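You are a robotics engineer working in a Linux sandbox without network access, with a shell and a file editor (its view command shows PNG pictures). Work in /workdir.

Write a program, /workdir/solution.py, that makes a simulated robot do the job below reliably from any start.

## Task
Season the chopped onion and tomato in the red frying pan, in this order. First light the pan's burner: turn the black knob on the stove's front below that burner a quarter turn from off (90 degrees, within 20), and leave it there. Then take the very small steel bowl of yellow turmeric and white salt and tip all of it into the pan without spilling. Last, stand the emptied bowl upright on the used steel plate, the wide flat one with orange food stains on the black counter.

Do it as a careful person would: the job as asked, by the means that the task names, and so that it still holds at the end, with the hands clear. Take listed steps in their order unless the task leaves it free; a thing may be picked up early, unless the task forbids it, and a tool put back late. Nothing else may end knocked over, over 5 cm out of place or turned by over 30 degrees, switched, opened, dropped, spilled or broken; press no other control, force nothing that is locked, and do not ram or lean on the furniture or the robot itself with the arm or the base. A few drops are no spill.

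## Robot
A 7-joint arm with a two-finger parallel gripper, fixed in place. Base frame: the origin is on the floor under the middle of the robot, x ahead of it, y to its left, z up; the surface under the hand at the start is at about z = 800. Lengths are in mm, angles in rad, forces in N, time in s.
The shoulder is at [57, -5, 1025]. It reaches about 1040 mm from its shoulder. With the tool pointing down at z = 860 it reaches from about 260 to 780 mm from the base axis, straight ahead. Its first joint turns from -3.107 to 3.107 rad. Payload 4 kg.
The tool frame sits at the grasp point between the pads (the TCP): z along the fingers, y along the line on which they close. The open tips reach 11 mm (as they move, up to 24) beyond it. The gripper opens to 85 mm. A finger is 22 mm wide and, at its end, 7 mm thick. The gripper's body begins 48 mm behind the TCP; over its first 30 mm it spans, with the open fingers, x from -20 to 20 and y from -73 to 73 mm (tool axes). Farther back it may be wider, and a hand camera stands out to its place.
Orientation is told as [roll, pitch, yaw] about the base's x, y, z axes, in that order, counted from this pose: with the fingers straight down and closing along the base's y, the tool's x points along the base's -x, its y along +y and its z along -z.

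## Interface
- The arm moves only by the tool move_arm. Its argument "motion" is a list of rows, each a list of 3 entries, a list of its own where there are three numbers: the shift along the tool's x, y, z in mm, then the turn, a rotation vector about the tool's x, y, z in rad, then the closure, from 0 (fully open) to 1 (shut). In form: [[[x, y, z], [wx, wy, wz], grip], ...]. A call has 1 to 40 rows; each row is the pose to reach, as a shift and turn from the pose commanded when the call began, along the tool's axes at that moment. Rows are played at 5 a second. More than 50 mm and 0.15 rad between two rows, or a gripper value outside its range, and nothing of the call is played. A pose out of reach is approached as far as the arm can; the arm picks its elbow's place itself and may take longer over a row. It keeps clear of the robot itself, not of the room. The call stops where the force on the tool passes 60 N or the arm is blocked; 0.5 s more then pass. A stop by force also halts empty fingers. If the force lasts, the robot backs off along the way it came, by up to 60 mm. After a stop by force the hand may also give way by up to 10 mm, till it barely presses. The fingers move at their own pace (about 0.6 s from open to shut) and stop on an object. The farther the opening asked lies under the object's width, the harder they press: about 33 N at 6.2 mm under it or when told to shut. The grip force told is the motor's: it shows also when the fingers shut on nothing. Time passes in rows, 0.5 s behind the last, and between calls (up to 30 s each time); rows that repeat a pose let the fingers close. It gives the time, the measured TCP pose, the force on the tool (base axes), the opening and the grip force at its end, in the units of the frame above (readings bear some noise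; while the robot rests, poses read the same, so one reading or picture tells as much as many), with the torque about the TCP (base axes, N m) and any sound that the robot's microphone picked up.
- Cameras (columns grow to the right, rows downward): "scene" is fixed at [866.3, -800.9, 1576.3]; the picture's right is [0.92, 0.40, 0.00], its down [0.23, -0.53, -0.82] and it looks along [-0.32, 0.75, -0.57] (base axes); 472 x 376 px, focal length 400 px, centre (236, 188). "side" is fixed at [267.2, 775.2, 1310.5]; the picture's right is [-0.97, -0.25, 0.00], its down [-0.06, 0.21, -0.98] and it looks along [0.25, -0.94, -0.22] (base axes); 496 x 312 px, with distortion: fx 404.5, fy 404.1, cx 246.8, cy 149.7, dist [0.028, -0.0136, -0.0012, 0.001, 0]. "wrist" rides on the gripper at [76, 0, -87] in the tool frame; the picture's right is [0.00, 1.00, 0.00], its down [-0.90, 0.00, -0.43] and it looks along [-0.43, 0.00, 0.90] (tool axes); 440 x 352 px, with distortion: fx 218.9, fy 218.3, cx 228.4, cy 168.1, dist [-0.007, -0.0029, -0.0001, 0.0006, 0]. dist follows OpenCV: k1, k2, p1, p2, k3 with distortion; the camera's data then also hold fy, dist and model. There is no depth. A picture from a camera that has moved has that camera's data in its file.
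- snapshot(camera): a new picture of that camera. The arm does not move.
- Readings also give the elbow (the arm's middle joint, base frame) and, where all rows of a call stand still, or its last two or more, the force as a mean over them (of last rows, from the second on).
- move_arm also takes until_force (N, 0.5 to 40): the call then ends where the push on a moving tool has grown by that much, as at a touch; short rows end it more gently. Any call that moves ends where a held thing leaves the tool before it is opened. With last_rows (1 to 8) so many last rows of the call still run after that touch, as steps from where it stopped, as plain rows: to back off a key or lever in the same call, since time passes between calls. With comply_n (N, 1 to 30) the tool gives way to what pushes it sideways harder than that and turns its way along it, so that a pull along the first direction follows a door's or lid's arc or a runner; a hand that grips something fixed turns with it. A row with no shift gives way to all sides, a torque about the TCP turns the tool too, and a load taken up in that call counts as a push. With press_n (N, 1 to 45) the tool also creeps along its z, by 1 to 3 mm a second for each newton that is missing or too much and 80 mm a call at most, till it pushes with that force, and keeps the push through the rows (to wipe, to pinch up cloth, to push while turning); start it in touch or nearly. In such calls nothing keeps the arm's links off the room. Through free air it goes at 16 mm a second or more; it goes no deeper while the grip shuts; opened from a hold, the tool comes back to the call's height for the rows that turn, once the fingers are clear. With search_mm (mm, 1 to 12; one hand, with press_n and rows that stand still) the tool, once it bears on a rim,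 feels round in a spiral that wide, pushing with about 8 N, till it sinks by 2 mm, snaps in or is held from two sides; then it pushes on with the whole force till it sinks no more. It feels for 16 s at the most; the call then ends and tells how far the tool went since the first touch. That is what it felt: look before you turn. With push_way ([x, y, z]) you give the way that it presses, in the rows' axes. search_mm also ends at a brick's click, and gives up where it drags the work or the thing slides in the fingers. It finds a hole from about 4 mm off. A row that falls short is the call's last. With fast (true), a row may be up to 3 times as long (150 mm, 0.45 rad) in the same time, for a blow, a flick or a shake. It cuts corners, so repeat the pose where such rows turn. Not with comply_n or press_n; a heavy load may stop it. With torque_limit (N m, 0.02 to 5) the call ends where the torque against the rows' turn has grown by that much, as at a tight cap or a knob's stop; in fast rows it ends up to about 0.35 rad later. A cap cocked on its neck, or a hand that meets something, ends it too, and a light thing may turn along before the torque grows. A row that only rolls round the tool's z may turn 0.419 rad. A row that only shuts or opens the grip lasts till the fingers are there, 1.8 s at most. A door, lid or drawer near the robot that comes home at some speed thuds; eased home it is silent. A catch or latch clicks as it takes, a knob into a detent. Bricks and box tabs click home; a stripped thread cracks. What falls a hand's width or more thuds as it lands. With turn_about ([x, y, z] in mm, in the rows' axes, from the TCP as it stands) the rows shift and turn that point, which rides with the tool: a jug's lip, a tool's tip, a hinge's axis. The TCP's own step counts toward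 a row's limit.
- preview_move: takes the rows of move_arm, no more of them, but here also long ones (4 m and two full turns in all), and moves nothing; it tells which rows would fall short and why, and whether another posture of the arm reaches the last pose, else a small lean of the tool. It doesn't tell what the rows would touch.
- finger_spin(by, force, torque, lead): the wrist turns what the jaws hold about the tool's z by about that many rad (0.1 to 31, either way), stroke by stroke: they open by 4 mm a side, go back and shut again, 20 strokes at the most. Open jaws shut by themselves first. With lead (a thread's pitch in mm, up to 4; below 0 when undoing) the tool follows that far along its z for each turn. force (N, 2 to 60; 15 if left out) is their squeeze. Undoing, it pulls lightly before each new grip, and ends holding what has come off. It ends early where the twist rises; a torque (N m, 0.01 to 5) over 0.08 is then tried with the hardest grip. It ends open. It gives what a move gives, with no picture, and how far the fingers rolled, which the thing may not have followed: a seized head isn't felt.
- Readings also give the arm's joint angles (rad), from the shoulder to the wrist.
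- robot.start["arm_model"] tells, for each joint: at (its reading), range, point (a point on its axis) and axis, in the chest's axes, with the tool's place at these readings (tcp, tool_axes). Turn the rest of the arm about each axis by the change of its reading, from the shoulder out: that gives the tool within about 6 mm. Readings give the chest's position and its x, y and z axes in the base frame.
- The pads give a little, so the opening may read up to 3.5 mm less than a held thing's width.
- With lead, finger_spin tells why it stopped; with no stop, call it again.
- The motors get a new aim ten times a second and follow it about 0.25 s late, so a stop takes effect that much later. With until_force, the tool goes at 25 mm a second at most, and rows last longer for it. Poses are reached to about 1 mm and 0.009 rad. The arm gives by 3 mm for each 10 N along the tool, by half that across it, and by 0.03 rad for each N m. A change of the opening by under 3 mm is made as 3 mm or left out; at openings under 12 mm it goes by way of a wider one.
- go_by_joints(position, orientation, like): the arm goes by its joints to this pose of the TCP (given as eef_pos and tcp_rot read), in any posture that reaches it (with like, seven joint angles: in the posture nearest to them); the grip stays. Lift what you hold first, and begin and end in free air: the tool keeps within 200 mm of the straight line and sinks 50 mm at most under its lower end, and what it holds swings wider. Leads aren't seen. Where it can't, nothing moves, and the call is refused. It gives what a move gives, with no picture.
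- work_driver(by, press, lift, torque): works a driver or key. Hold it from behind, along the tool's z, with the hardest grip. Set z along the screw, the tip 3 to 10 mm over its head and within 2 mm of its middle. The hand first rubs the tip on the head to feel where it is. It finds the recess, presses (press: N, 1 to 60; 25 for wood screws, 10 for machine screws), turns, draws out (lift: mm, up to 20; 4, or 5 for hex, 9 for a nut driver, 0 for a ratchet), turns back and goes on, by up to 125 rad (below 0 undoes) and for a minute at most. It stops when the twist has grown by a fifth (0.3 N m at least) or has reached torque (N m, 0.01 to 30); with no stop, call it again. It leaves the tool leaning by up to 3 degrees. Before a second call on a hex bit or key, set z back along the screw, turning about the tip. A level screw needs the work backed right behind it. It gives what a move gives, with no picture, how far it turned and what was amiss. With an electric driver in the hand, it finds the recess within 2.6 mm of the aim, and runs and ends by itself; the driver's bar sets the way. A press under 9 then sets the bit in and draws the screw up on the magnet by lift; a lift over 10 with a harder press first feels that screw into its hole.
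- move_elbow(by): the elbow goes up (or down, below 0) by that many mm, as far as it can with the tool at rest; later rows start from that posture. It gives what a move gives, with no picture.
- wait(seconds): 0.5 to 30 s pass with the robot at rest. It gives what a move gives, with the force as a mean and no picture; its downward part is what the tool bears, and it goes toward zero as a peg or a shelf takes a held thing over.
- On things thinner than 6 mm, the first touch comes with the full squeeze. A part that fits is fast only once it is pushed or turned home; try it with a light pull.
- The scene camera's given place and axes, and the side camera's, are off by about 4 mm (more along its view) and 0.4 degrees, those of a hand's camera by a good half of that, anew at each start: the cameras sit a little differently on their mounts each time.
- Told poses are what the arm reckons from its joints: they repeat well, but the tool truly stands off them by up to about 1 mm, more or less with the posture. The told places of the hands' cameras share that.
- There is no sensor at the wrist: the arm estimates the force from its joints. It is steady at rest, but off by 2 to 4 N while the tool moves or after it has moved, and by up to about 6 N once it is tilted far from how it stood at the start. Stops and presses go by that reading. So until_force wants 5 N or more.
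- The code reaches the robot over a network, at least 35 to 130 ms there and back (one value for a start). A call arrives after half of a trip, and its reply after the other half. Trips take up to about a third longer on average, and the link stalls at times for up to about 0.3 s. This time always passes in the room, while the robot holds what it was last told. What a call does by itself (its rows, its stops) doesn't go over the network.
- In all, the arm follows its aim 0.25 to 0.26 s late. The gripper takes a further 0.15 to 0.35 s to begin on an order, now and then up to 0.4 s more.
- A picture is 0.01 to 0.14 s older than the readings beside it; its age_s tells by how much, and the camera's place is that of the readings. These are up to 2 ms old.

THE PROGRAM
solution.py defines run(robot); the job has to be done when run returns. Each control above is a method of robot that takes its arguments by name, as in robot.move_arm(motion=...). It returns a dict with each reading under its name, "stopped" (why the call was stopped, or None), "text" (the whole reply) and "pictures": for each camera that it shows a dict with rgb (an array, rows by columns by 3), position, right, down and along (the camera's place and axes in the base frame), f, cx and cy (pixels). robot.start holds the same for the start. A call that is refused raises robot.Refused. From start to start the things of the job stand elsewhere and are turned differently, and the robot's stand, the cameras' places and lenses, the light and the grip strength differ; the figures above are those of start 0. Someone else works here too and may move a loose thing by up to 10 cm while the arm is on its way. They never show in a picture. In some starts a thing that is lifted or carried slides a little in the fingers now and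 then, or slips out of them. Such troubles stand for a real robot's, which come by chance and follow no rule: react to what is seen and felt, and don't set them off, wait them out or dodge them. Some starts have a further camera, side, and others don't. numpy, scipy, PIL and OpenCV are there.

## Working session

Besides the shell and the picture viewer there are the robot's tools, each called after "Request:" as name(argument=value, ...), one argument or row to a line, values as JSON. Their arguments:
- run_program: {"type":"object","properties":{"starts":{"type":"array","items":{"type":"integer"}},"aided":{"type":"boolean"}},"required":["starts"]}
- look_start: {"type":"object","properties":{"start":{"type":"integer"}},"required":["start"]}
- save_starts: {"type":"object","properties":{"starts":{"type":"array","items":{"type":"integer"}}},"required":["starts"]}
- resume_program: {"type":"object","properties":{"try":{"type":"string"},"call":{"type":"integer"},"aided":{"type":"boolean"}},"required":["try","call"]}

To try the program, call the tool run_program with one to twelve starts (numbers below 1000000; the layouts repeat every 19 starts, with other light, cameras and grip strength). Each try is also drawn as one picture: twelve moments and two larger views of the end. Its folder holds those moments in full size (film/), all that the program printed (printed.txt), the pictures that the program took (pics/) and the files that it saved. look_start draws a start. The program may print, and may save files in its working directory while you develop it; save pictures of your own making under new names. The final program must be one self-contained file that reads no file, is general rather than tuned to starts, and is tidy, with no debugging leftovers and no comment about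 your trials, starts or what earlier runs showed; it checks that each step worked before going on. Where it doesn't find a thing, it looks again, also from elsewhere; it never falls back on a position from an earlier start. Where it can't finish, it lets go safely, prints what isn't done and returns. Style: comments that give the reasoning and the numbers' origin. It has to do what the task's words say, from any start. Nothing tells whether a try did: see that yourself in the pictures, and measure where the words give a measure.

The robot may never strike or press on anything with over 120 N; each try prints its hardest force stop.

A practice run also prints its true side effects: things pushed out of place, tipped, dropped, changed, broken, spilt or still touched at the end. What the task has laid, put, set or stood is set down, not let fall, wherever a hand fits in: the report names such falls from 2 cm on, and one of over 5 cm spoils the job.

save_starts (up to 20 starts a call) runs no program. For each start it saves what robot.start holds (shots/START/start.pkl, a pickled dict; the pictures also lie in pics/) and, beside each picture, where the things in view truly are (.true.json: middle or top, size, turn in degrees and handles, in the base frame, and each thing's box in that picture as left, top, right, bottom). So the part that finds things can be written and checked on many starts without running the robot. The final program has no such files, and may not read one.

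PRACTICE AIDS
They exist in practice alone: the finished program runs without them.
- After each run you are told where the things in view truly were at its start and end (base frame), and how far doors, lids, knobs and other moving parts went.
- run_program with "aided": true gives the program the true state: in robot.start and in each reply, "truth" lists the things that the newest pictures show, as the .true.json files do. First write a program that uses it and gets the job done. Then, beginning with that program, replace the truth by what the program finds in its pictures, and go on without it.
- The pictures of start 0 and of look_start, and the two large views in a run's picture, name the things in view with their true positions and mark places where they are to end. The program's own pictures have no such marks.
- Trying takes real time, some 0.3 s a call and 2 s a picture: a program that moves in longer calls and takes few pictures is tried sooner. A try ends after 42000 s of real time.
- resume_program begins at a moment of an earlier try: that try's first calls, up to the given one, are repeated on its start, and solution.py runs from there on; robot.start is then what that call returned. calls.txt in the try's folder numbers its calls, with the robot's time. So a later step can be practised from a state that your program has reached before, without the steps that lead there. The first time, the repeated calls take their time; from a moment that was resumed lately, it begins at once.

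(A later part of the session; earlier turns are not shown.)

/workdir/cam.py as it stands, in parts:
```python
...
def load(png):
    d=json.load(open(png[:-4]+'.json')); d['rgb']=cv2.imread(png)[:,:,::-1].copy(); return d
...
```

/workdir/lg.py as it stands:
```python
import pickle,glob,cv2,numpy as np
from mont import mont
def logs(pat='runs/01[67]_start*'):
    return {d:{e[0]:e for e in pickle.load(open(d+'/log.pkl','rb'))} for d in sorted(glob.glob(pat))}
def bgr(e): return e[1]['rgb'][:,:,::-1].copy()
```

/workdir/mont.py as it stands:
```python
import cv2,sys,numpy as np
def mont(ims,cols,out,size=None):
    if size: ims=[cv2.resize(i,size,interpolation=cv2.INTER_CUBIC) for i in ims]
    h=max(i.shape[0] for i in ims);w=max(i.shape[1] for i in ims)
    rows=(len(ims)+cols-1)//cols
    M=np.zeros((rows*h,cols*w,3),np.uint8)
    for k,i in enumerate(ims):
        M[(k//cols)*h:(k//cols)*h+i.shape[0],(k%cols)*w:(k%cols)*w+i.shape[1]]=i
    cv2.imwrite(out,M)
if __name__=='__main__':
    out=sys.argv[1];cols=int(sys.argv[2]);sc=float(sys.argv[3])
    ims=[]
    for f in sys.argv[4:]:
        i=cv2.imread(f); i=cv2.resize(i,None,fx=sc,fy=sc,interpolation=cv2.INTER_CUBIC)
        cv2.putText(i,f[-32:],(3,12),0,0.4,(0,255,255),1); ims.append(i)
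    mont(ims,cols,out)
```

View /workdir/v/a.png

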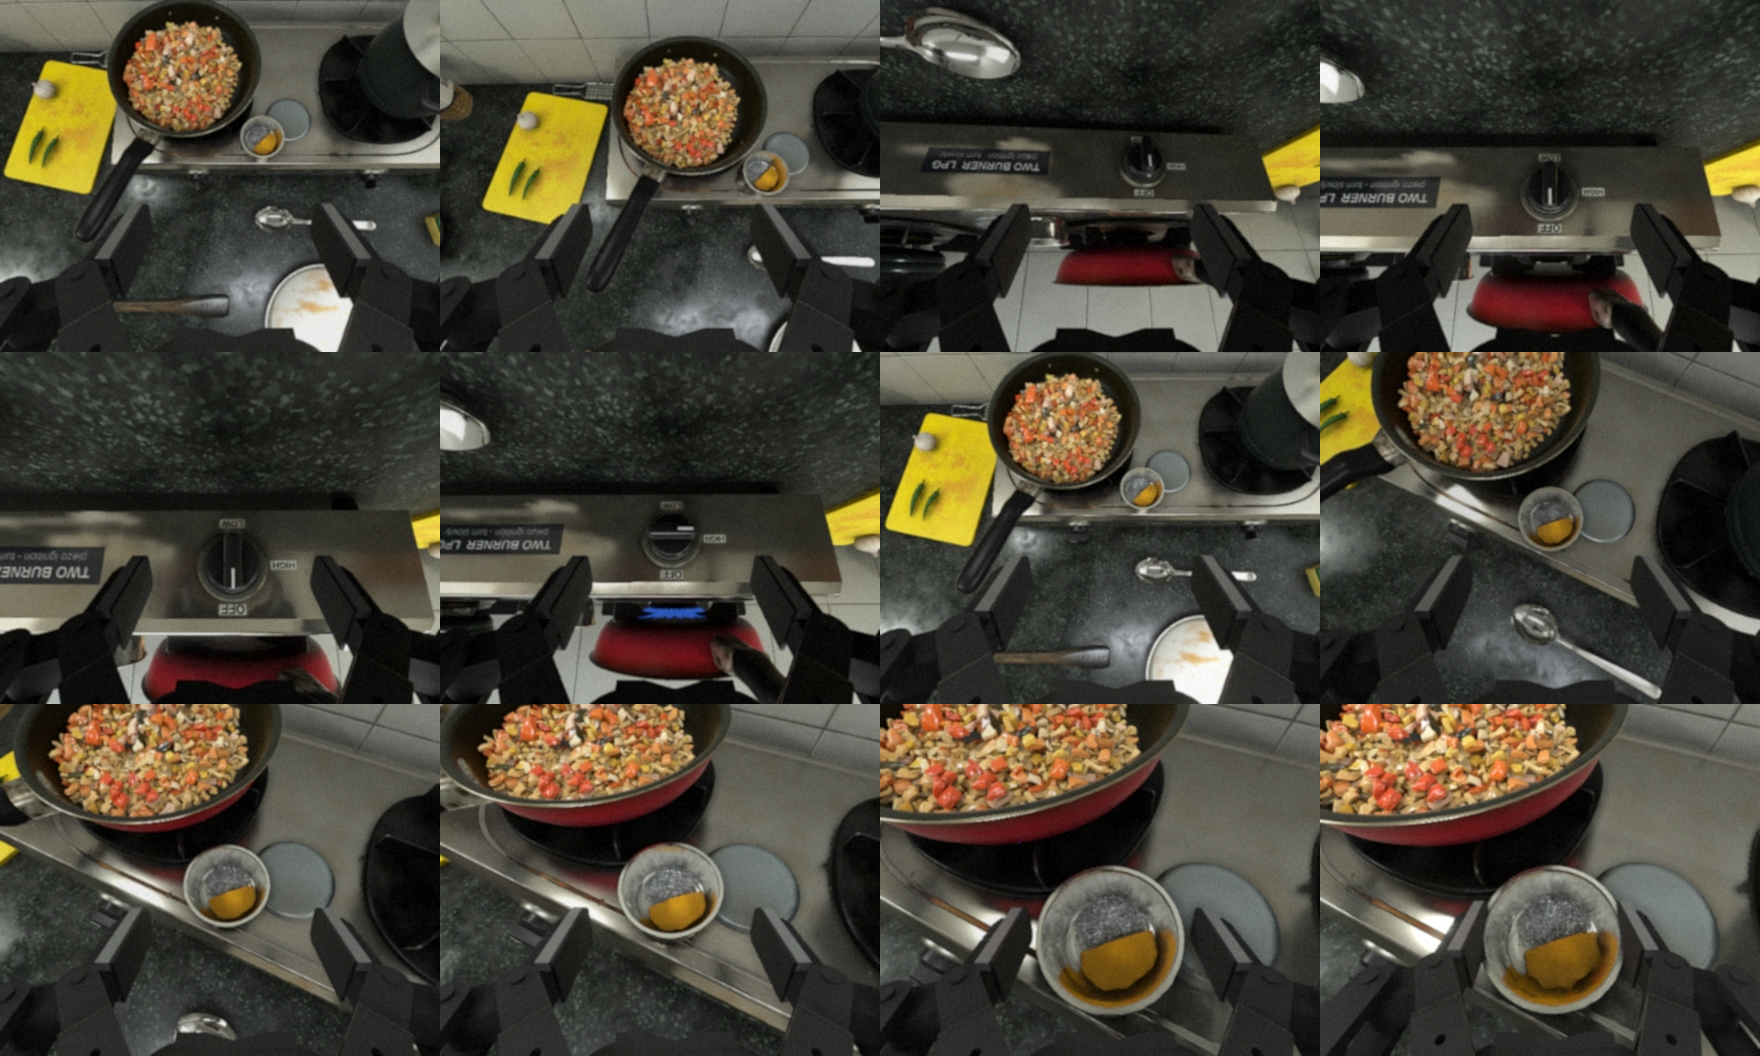

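View /workdir/v/b.png

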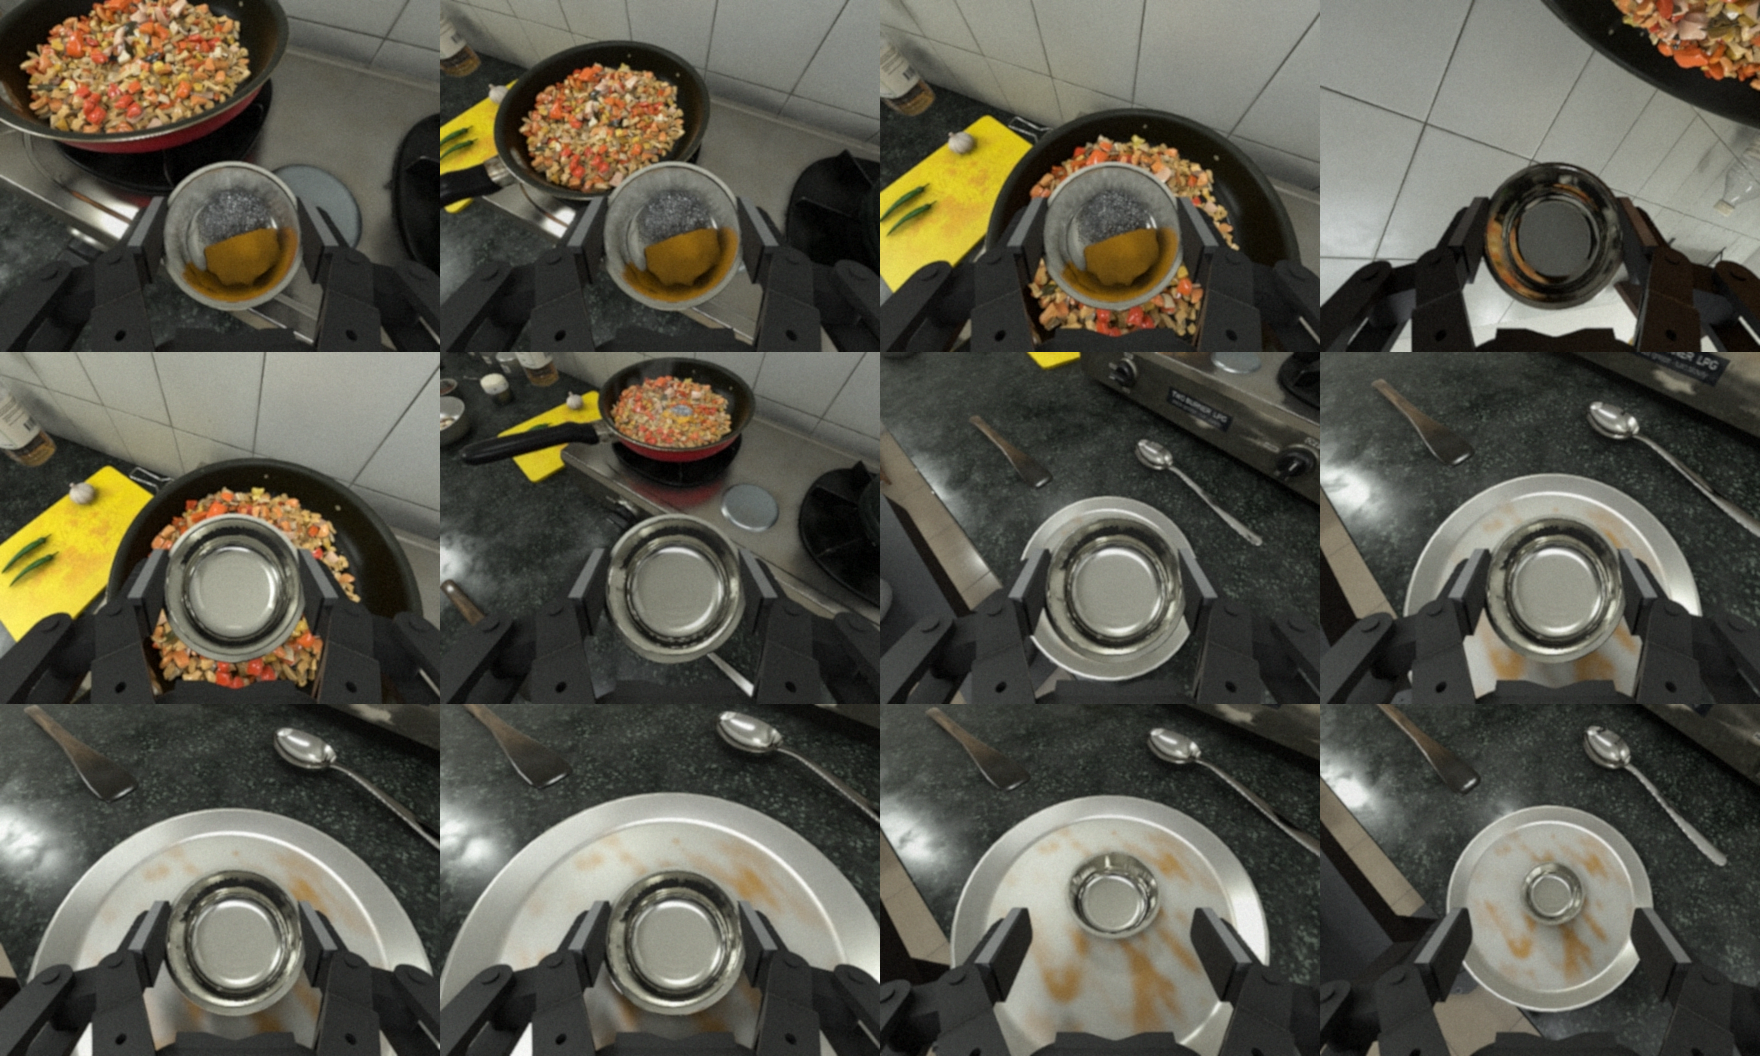

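View /workdir/v/c.png

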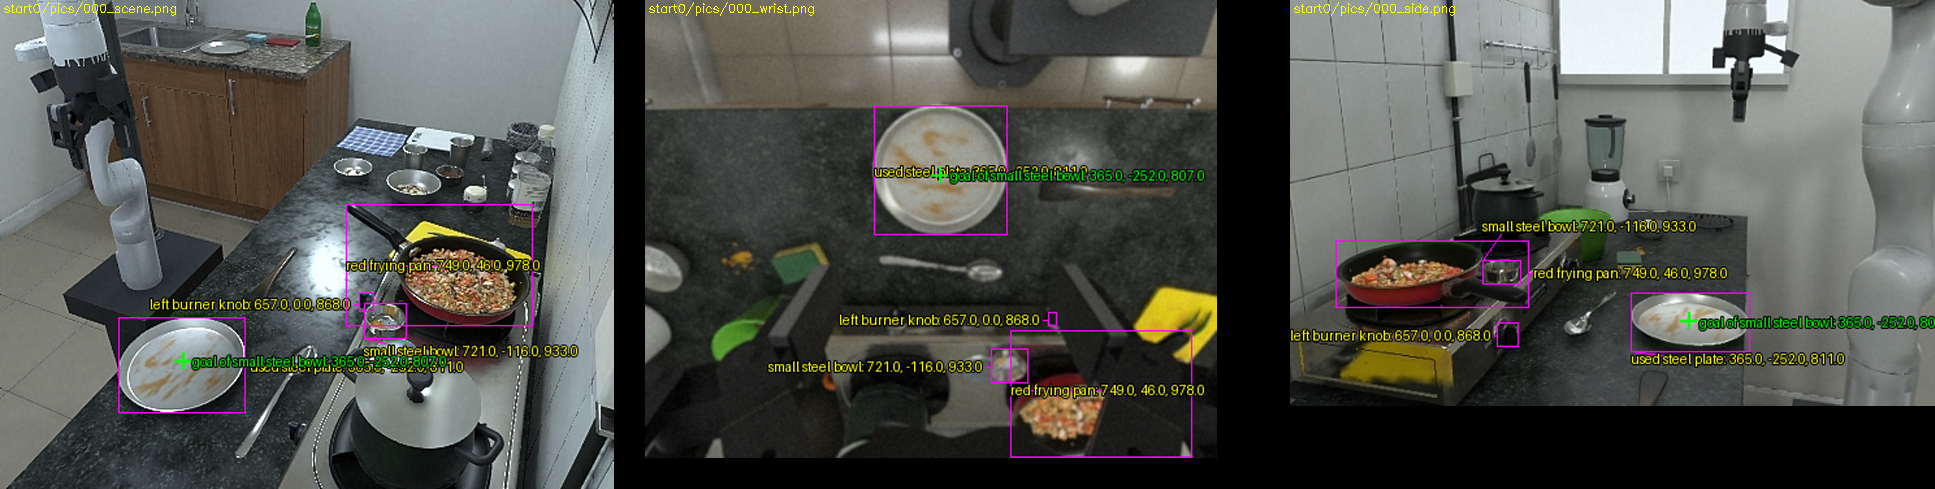

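```bash
cd /workdir; python3 - <<'E'
from lg import *
import json
S=[pickle.load(open(f'shots/{s}/start.pkl','rb')) for s in range(19)]
print(S[0].keys()); print(S[0]['pictures']['wrist'].keys())
mont([s['pictures']['scene']['rgb'][:,:,::-1] for s in S],5,'v/a.png',(400,320))
mont([s['pictures']['wrist']['rgb'][:,:,::-1] for s in S],5,'v/b.png',(400,320))
for i,s in enumerate(S):
    p=s['pictures']
    print(i,np.round(s['eef_pos']),np.round(s['tcp_rot'],2),list(p),[(p[c]['rgb'].shape[:2],round(p[c]['f'])) for c in p],np.round(p['scene']['position']))
print(open('shots/0/pics/000_scene.true.json').read() if glob.glob('shots/0/pics/*scene.true.json') else glob.glob('shots/0/**',recursive=True))
E
```

```text
dict_keys(['stopped', 'text', 'time_s', 'eef_pos', 'tcp_rot', 'force', 'moment', 'finger_gap', 'finger_force', 'joint angles', 'elbow', 'chest position', 'chest axes', 'pictures', 'arm_model'])
dict_keys(['position', 'right', 'down', 'along', 'f', 'cx', 'cy', 'fy', 'dist', 'model', 'age_s', 'rgb'])
0 [ 284. -247. 1241.] [-0. -0.  0.] ['scene', 'wrist', 'side'] [((376, 472), 400), ((352, 440), 219), ((312, 496), 404)] [ 866. -801. 1576.]
1 [ 356. -122. 1241.] [0. 0. 0.] ['scene', 'wrist', 'side'] [((376, 472), 316), ((352, 440), 219), ((312, 496), 397)] [ 276. -757. 1811.]
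2 [ 364.  -96. 1242.] [0. 0. 0.] ['scene', 'wrist', 'side'] [((376, 472), 320), ((352, 440), 219), ((312, 496), 408)] [ 126. -504. 1801.]
3 [ 407.  215. 1242.] [0. 0. 0.] ['scene', 'wrist', 'side'] [((376, 472), 315), ((352, 440), 219), ((312, 496), 387)] [ -23. -737. 1555.]
4 [ 248. -282. 1242.] [0. 0. 0.] ['scene', 'wrist', 'side'] [((376, 472), 366), ((352, 440), 219), ((312, 496), 298)] [ 628. -812. 1698.]
5 [ 352. -132. 1241.] [ 0. -0.  0.] ['scene', 'wrist', 'side'] [((376, 472), 405), ((352, 440), 219), ((312, 496), 295)] [ 777. -715. 1796.]
6 [ 376.   20. 1242.] [ 0. -0. -0.] ['scene', 'wrist', 'side'] [((376, 472), 391), ((352, 440), 219), ((312, 496), 285)] [ 770. -811. 1683.]
7 [ 376.  -26. 1241.] [ 0.  0. -0.] ['scene', 'wrist', 'side'] [((376, 472), 396), ((352, 440), 219), ((312, 496), 294)] [ 742. -694. 1716.]
8 [ 370.   64. 1242.] [-0. -0. -0.] ['scene', 'wrist', 'side'] [((376, 472), 508), ((352, 440), 219), ((312, 496), 296)] [  762. -1006.  2074.]
9 [ 367.  -83. 1241.] [0. 0. 0.] ['scene', 'wrist', 'side'] [((376, 472), 307), ((352, 440), 219), ((312, 496), 282)] [  -6. -541. 1661.]
10 [ 363.  -99. 1242.] [ 0. -0.  0.] ['scene', 'wrist', 'side'] [((376, 472), 382), ((352, 440), 219), ((312, 496), 306)] [ 443. -597. 1836.]
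11 [ 371.  -64. 1241.] [0. 0. 0.] ['scene', 'wrist', 'side'] [((376, 472), 311), ((352, 440), 219), ((312, 496), 422)] [ 142. -659. 1852.]
12 [ 420.  187. 1242.] [0. 0. 0.] ['scene', 'wrist', 'side'] [((376, 472), 383), ((352, 440), 219), ((312, 496), 292)] [ 647. -850. 1707.]
13 [ 312. -209. 1242.] [0. 0. 0.] ['scene', 'wrist', 'side'] [((376, 472), 379), ((352, 440), 219), ((312, 496), 315)] [ 534. -697. 1692.]
14 [ 326. -188. 1242.] [0. 0. 0.] ['scene', 'wrist', 'side'] [((376, 472), 456), ((352, 440), 219), ((312, 496), 292)] [  66.  478. 1737.]
15 [ 376.  -22. 1242.] [ 0. -0. -0.] ['scene', 'wrist', 'side'] [((376, 472), 309), ((352, 440), 219), ((312, 496), 433)] [-173. -613. 1593.]
16 [ 364.  -95. 1242.] [ 0. -0.  0.] ['scene', 'wrist', 'side'] [((376, 472), 507), ((352, 440), 219), ((312, 496), 303)] [ 823.  434. 1826.]
17 [ 430.  161. 1241.] [ 0.  0. -0.] ['scene', 'wrist', 'side'] [((376, 472), 350), ((352, 440), 219), ((312, 496), 426)] [ 327. -823. 1572.]
18 [ 393.  239. 1241.] [ 0.  0. -0.] ['scene', 'wrist', 'side'] [((376, 472), 442), ((352, 440), 219), ((312, 496), 295)] [-164. -851. 1862.]
{"time_s": 0.0, "things": [{"name": "left burner knob", "centre": [657.0, 0.0, 868.0], "handles": [[646.0, 0.0, 868.0]], "moves": "turns", "axis": [-1.0, 0.0, 0.0], "pivot": [667.0, 0.0, 868.0], "now": 0.0, "shut_open": [0.0, 180.0], "box": [276, 225, 287, 239]}, {"name": "small steel bowl", "centre": [721.0, -116.0, 933.0], "size": [69.0, 67.0, 30.0], "yaw": -90.0, "tilt": 1, "foot_top_z": [917.0, 948.0], "box": [280, 233, 312, 260]}, {"name": "red frying pan", "centre": [749.0, 46.0, 978.0], "size": [408.0, 234.0, 65.0], "yaw": 155.0, "tilt": 0, "foot_top_z": [946.0, 1011.0], "handles": [[628.0, 102.0, 996.0]], "box": [266, 157, 409, 250]}, {"name": "used steel plate",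 "centre": [365.0, -252.0, 811.0], "size": [238.0, 238.0, 21.0], "yaw": 77.0, "tilt": 0, "foot_top_z": [800.0, 821.0], "box": [91, 244, 188, 317]}]}
```

View /workdir/v/a.png

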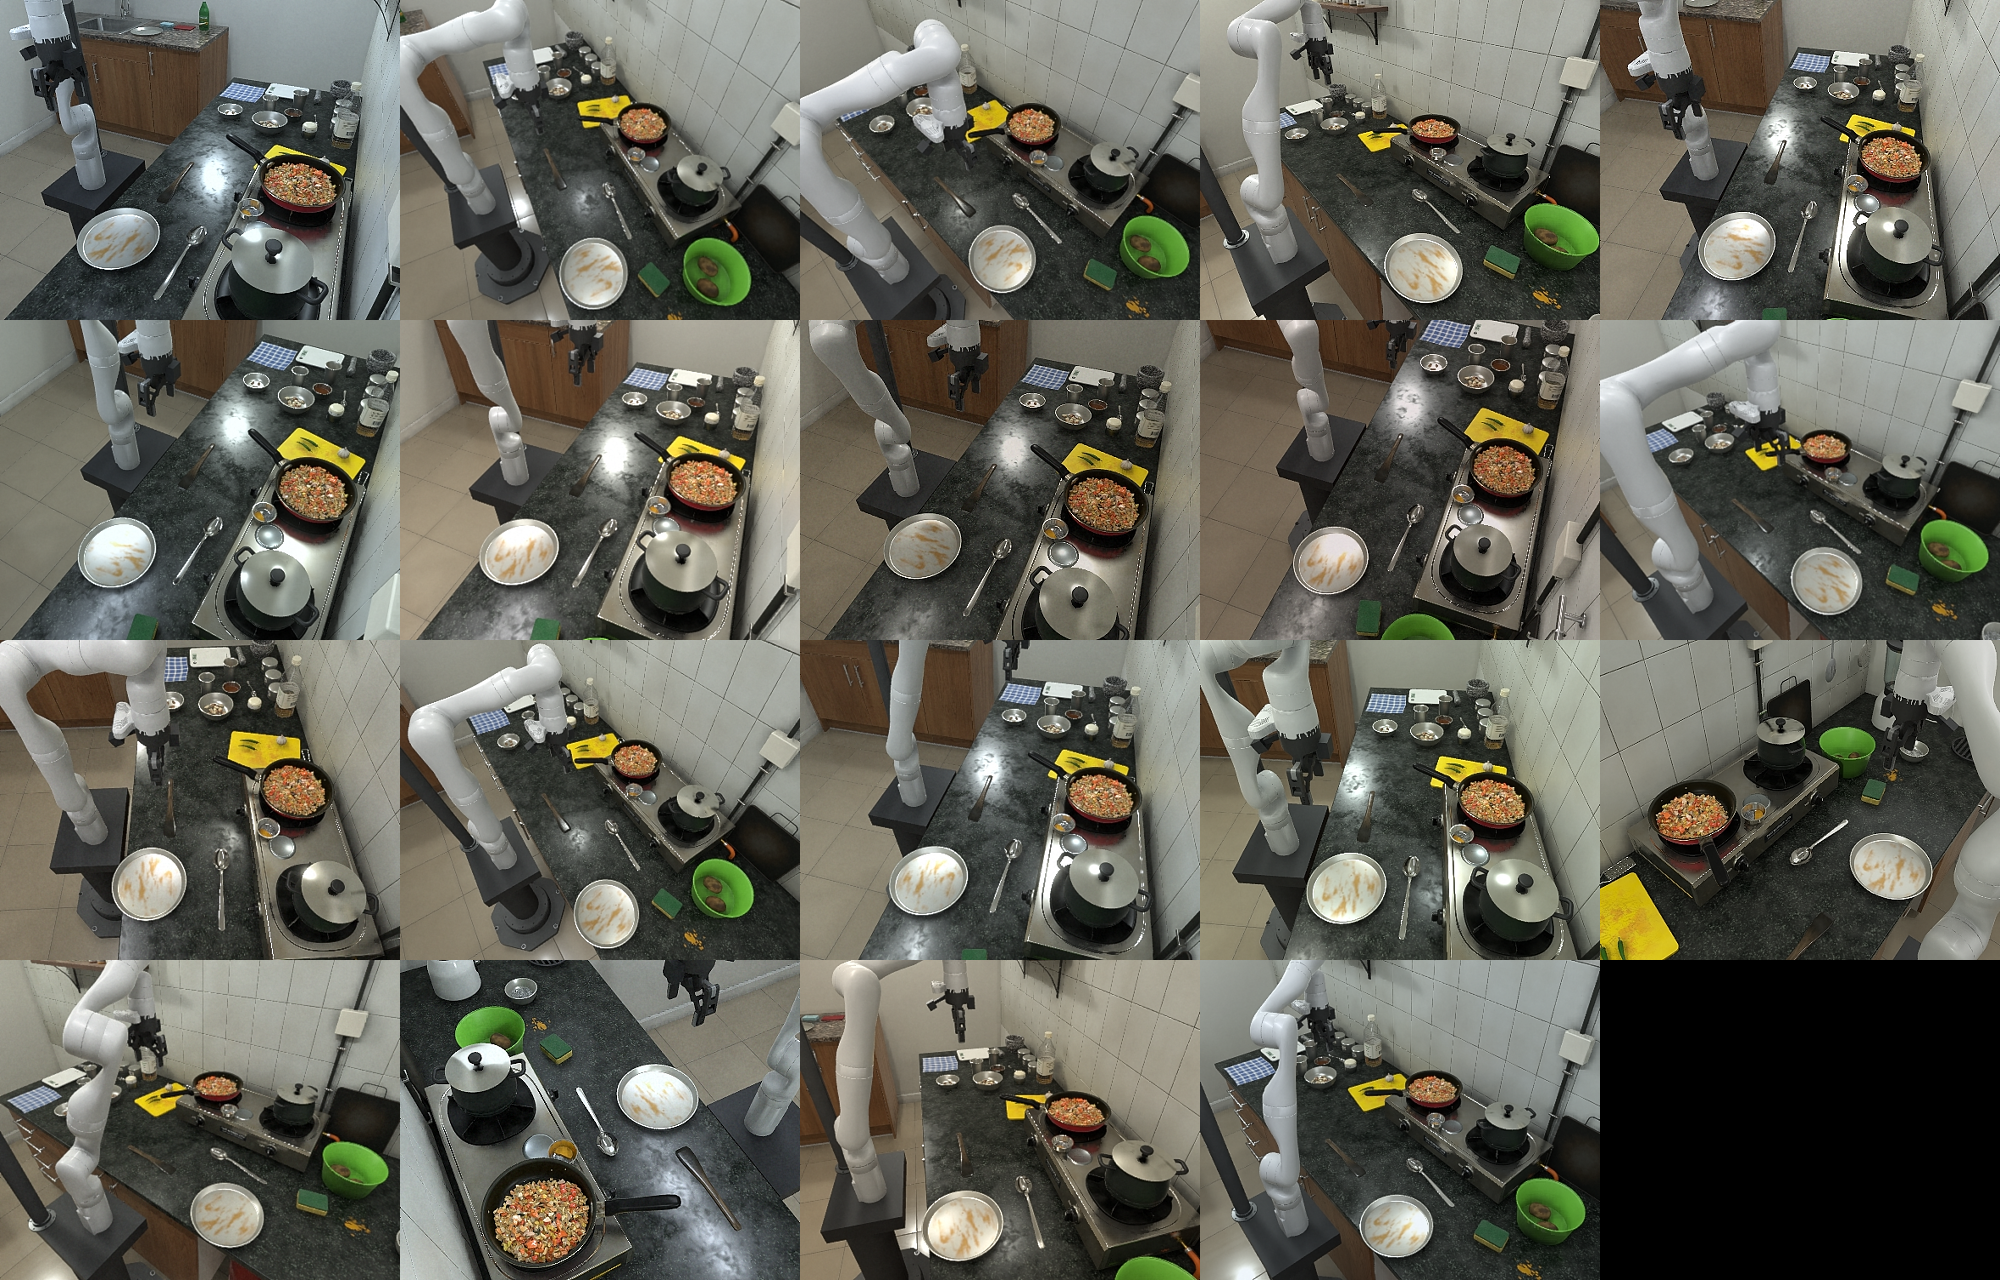

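View /workdir/v/b.png

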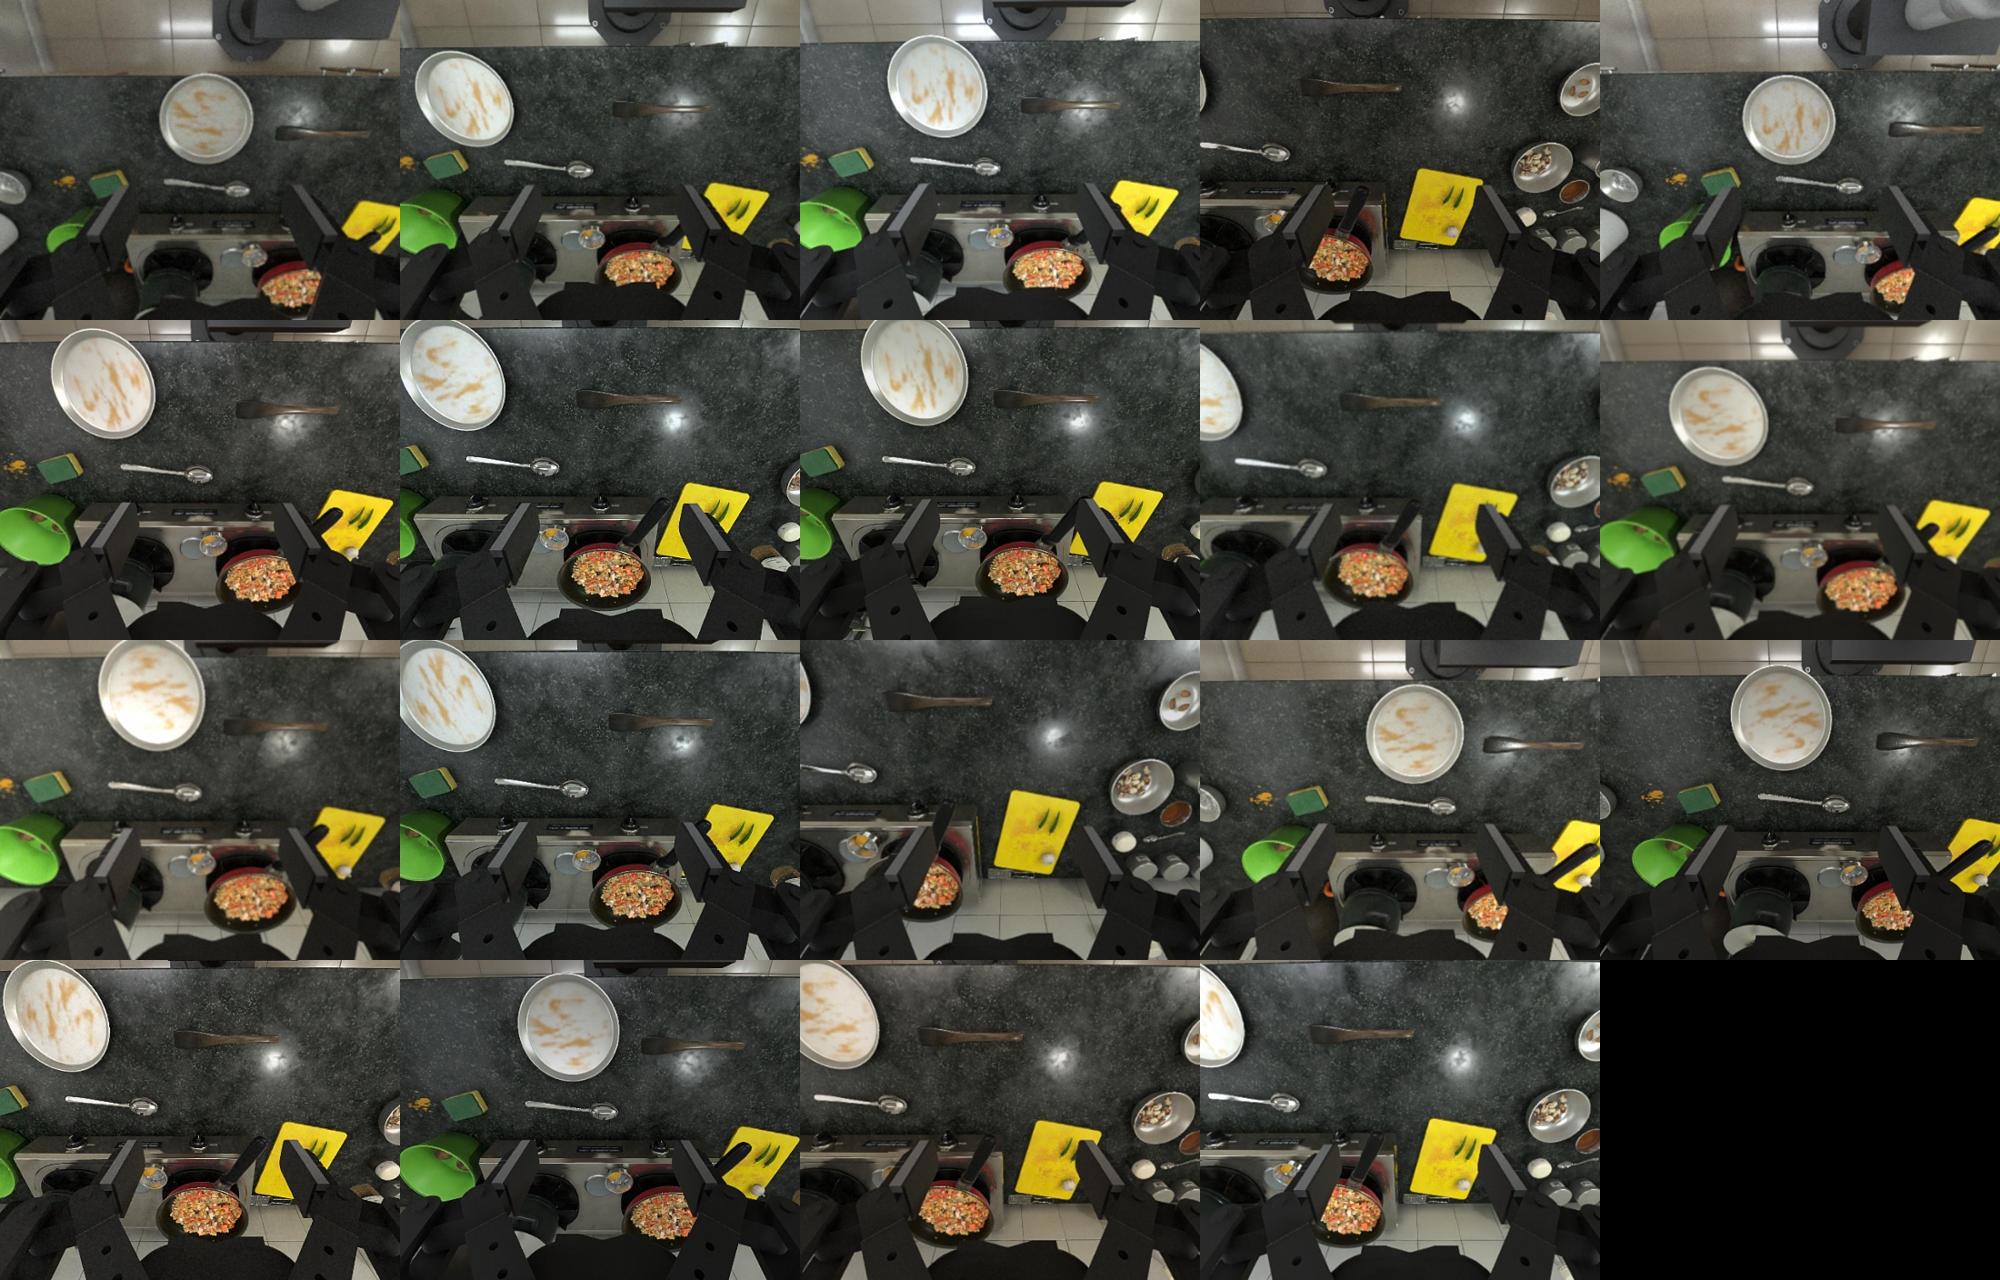

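```bash
mkdir -p /workdir/dev; cd /workdir; cat > dev/truth.py <<'E'
import json,glob,pickle,numpy as np,math
def starts():
    out=[]
    for s in sorted(int(d.split('/')[-1]) for d in glob.glob('/workdir/shots/*')):
        st=pickle.load(open(f'/workdir/shots/{s}/start.pkl','rb')); T={}
        for f in glob.glob(f'/workdir/shots/{s}/pics/*.true.json'):
            for t in json.load(open(f))['things']: T[t['name']]=t
        out.append((s,st,places(T)))
    return out
def places(T):
    if isinstance(T,list): T={t['name']:t for t in T}
    o={}
    if 'red frying pan' in T:
        t=T['red frying pan']; y=math.radians(t['yaw']); o['pan']=np.array([t['centre'][0]-87*math.cos(y),t['centre'][1]-87*math.sin(y),1000]); o['handle']=t['yaw']
    if 'left burner knob' in T: o['knob']=np.array(T['left burner knob']['pivot'])+[6,0,0]; o['turn']=T['left burner knob']['now']
    if 'small steel bowl' in T: o['bowl']=np.array(T['small steel bowl']['centre'])+[0,0,15]; o['tilt']=T['small steel bowl']['tilt']
    if 'used steel plate' in T: o['plate']=np.array(T['used steel plate']['centre'])+[0,0,10]
    return o
E
python3 - <<'E'
from lg import *
L=logs()
ks=list(L)
def crop(e,P,h):
    from cam import Cam
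    u,v=Cam(e[1]).px(P).astype(int); im=cv2.copyMakeBorder(bgr(e),200,200,200,200,0); return im[v+200-h:v+200+h,u+200-h:u+200+h]
import sys; sys.path.insert(0,'dev'); from truth import places
ims=[]
for k in ks[:6]:
    P=places(L[k]['b0'][2])
    ims+=[crop(L[k]['b0'],P['bowl'],45),crop(L[k]['b1'],P['bowl'],60),crop(L[k]['b3'],P['bowl'],80),crop(L[k]['b4'],P['bowl'],95),bgr(L[k]['h3'])[140:330,137:327],bgr(L[k]['p2'])[140:330,137:327]]
mont(ims,6,'v/a.png',(320,320))
E
```

```text
(no output)
```

View /workdir/v/a.png

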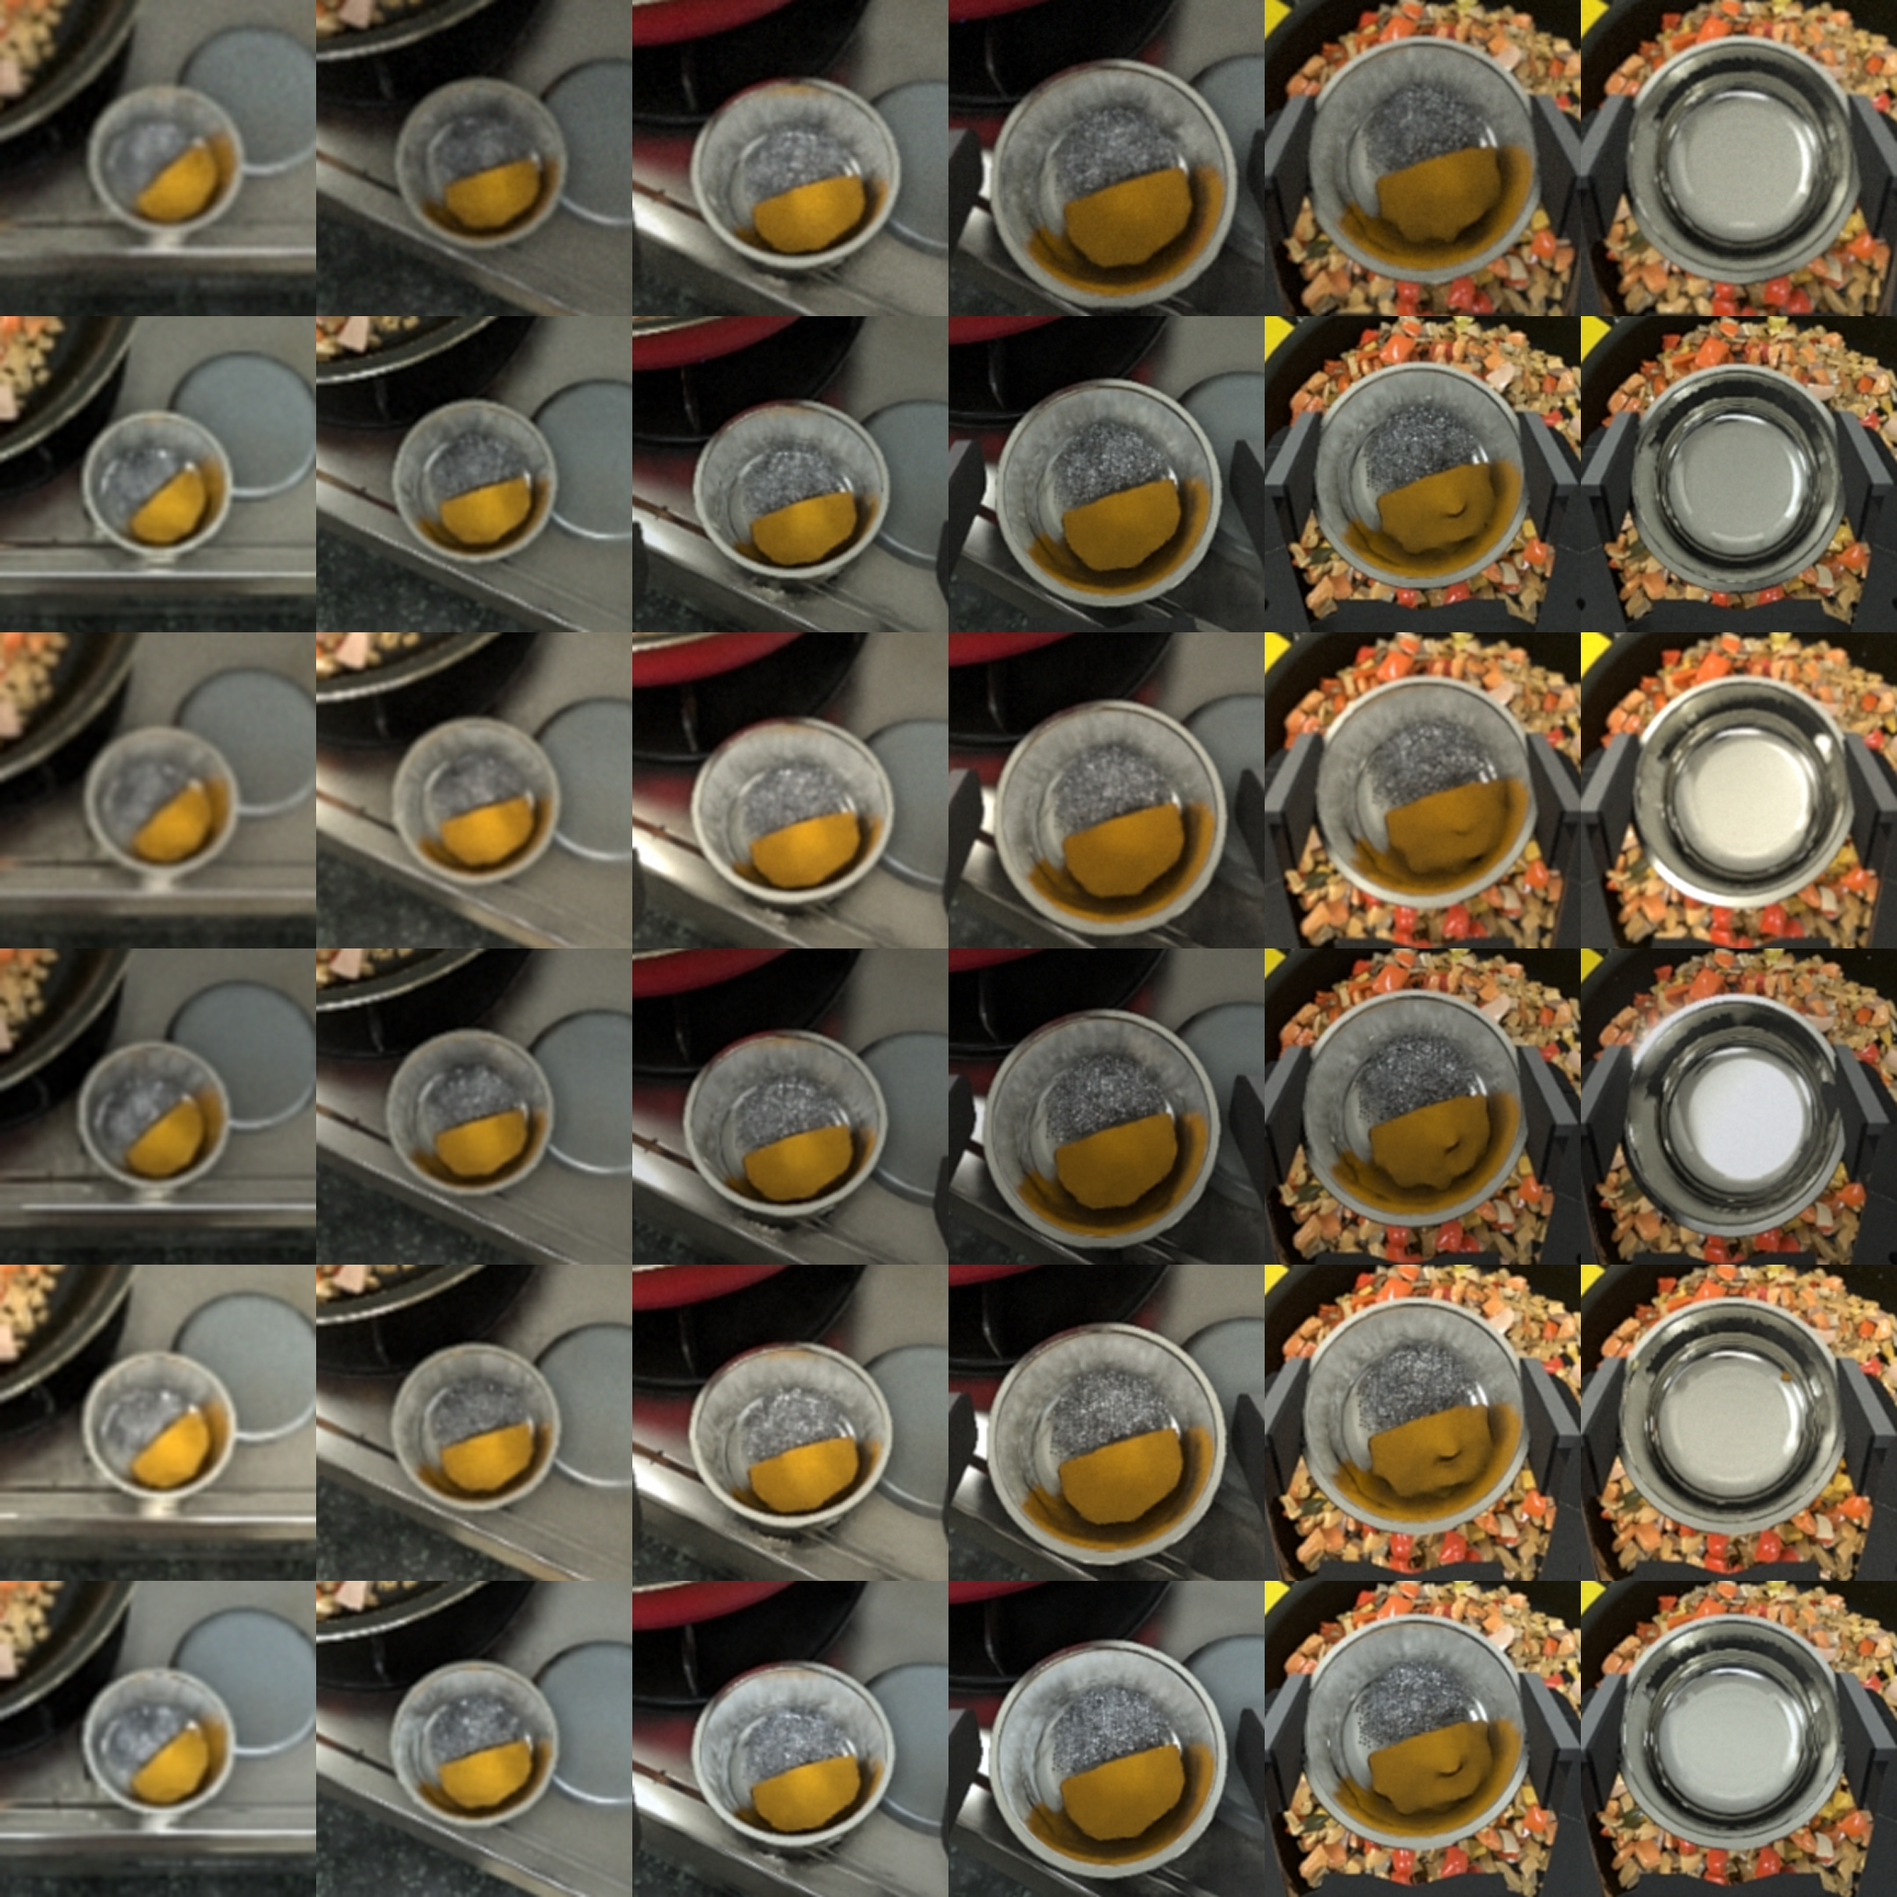

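Request:
save_starts(
  starts=[19,20,21,22,23,24,25,26,27,28,29,30,31,32,33,34,35,36,37],
)

```text
shots/19: start.pkl, pics/000_scene.true.json, pics/000_wrist.true.json, pics/000_side.true.json
shots/20: start.pkl, pics/000_scene.true.json, pics/000_wrist.true.json, pics/000_side.true.json
shots/21: start.pkl, pics/000_scene.true.json, pics/000_wrist.true.json, pics/000_side.true.json
shots/22: start.pkl, pics/000_scene.true.json, pics/000_wrist.true.json, pics/000_side.true.json
shots/23: start.pkl, pics/000_scene.true.json, pics/000_wrist.true.json, pics/000_side.true.json
shots/24: start.pkl, pics/000_scene.true.json, pics/000_wrist.true.json, pics/000_side.true.json
shots/25: start.pkl, pics/000_scene.true.json, pics/000_wrist.true.json, pics/000_side.true.json
shots/26: start.pkl, pics/000_scene.true.json, pics/000_wrist.true.json, pics/000_side.true.json
shots/27: start.pkl, pics/000_scene.true.json, pics/000_wrist.true.json, pics/000_side.true.json
shots/28: start.pkl, pics/000_scene.true.json, pics/000_wrist.true.json, pics/000_side.true.json
shots/29: start.pkl, pics/000_scene.true.json, pics/000_wrist.true.json, pics/000_side.true.json
shots/30: start.pkl, pics/000_scene.true.json, pics/000_wrist.true.json, pics/000_side.true.json
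shots/31: start.pkl, pics/000_scene.true.json, pics/000_wrist.true.json, pics/000_side.true.json
shots/32: start.pkl, pics/000_scene.true.json, pics/000_wrist.true.json, pics/000_side.true.json
shots/33: start.pkl, pics/000_scene.true.json, pics/000_wrist.true.json, pics/000_side.true.json
shots/34: start.pkl, pics/000_scene.true.json, pics/000_wrist.true.json, pics/000_side.true.json
shots/35: start.pkl, pics/000_scene.true.json, pics/000_wrist.true.json, pics/000_side.true.json
shots/36: start.pkl, pics/000_scene.true.json, pics/000_wrist.true.json, pics/000_side.true.json
shots/37: start.pkl, pics/000_scene.true.json, pics/000_wrist.true.json, pics/000_side.true.json
```

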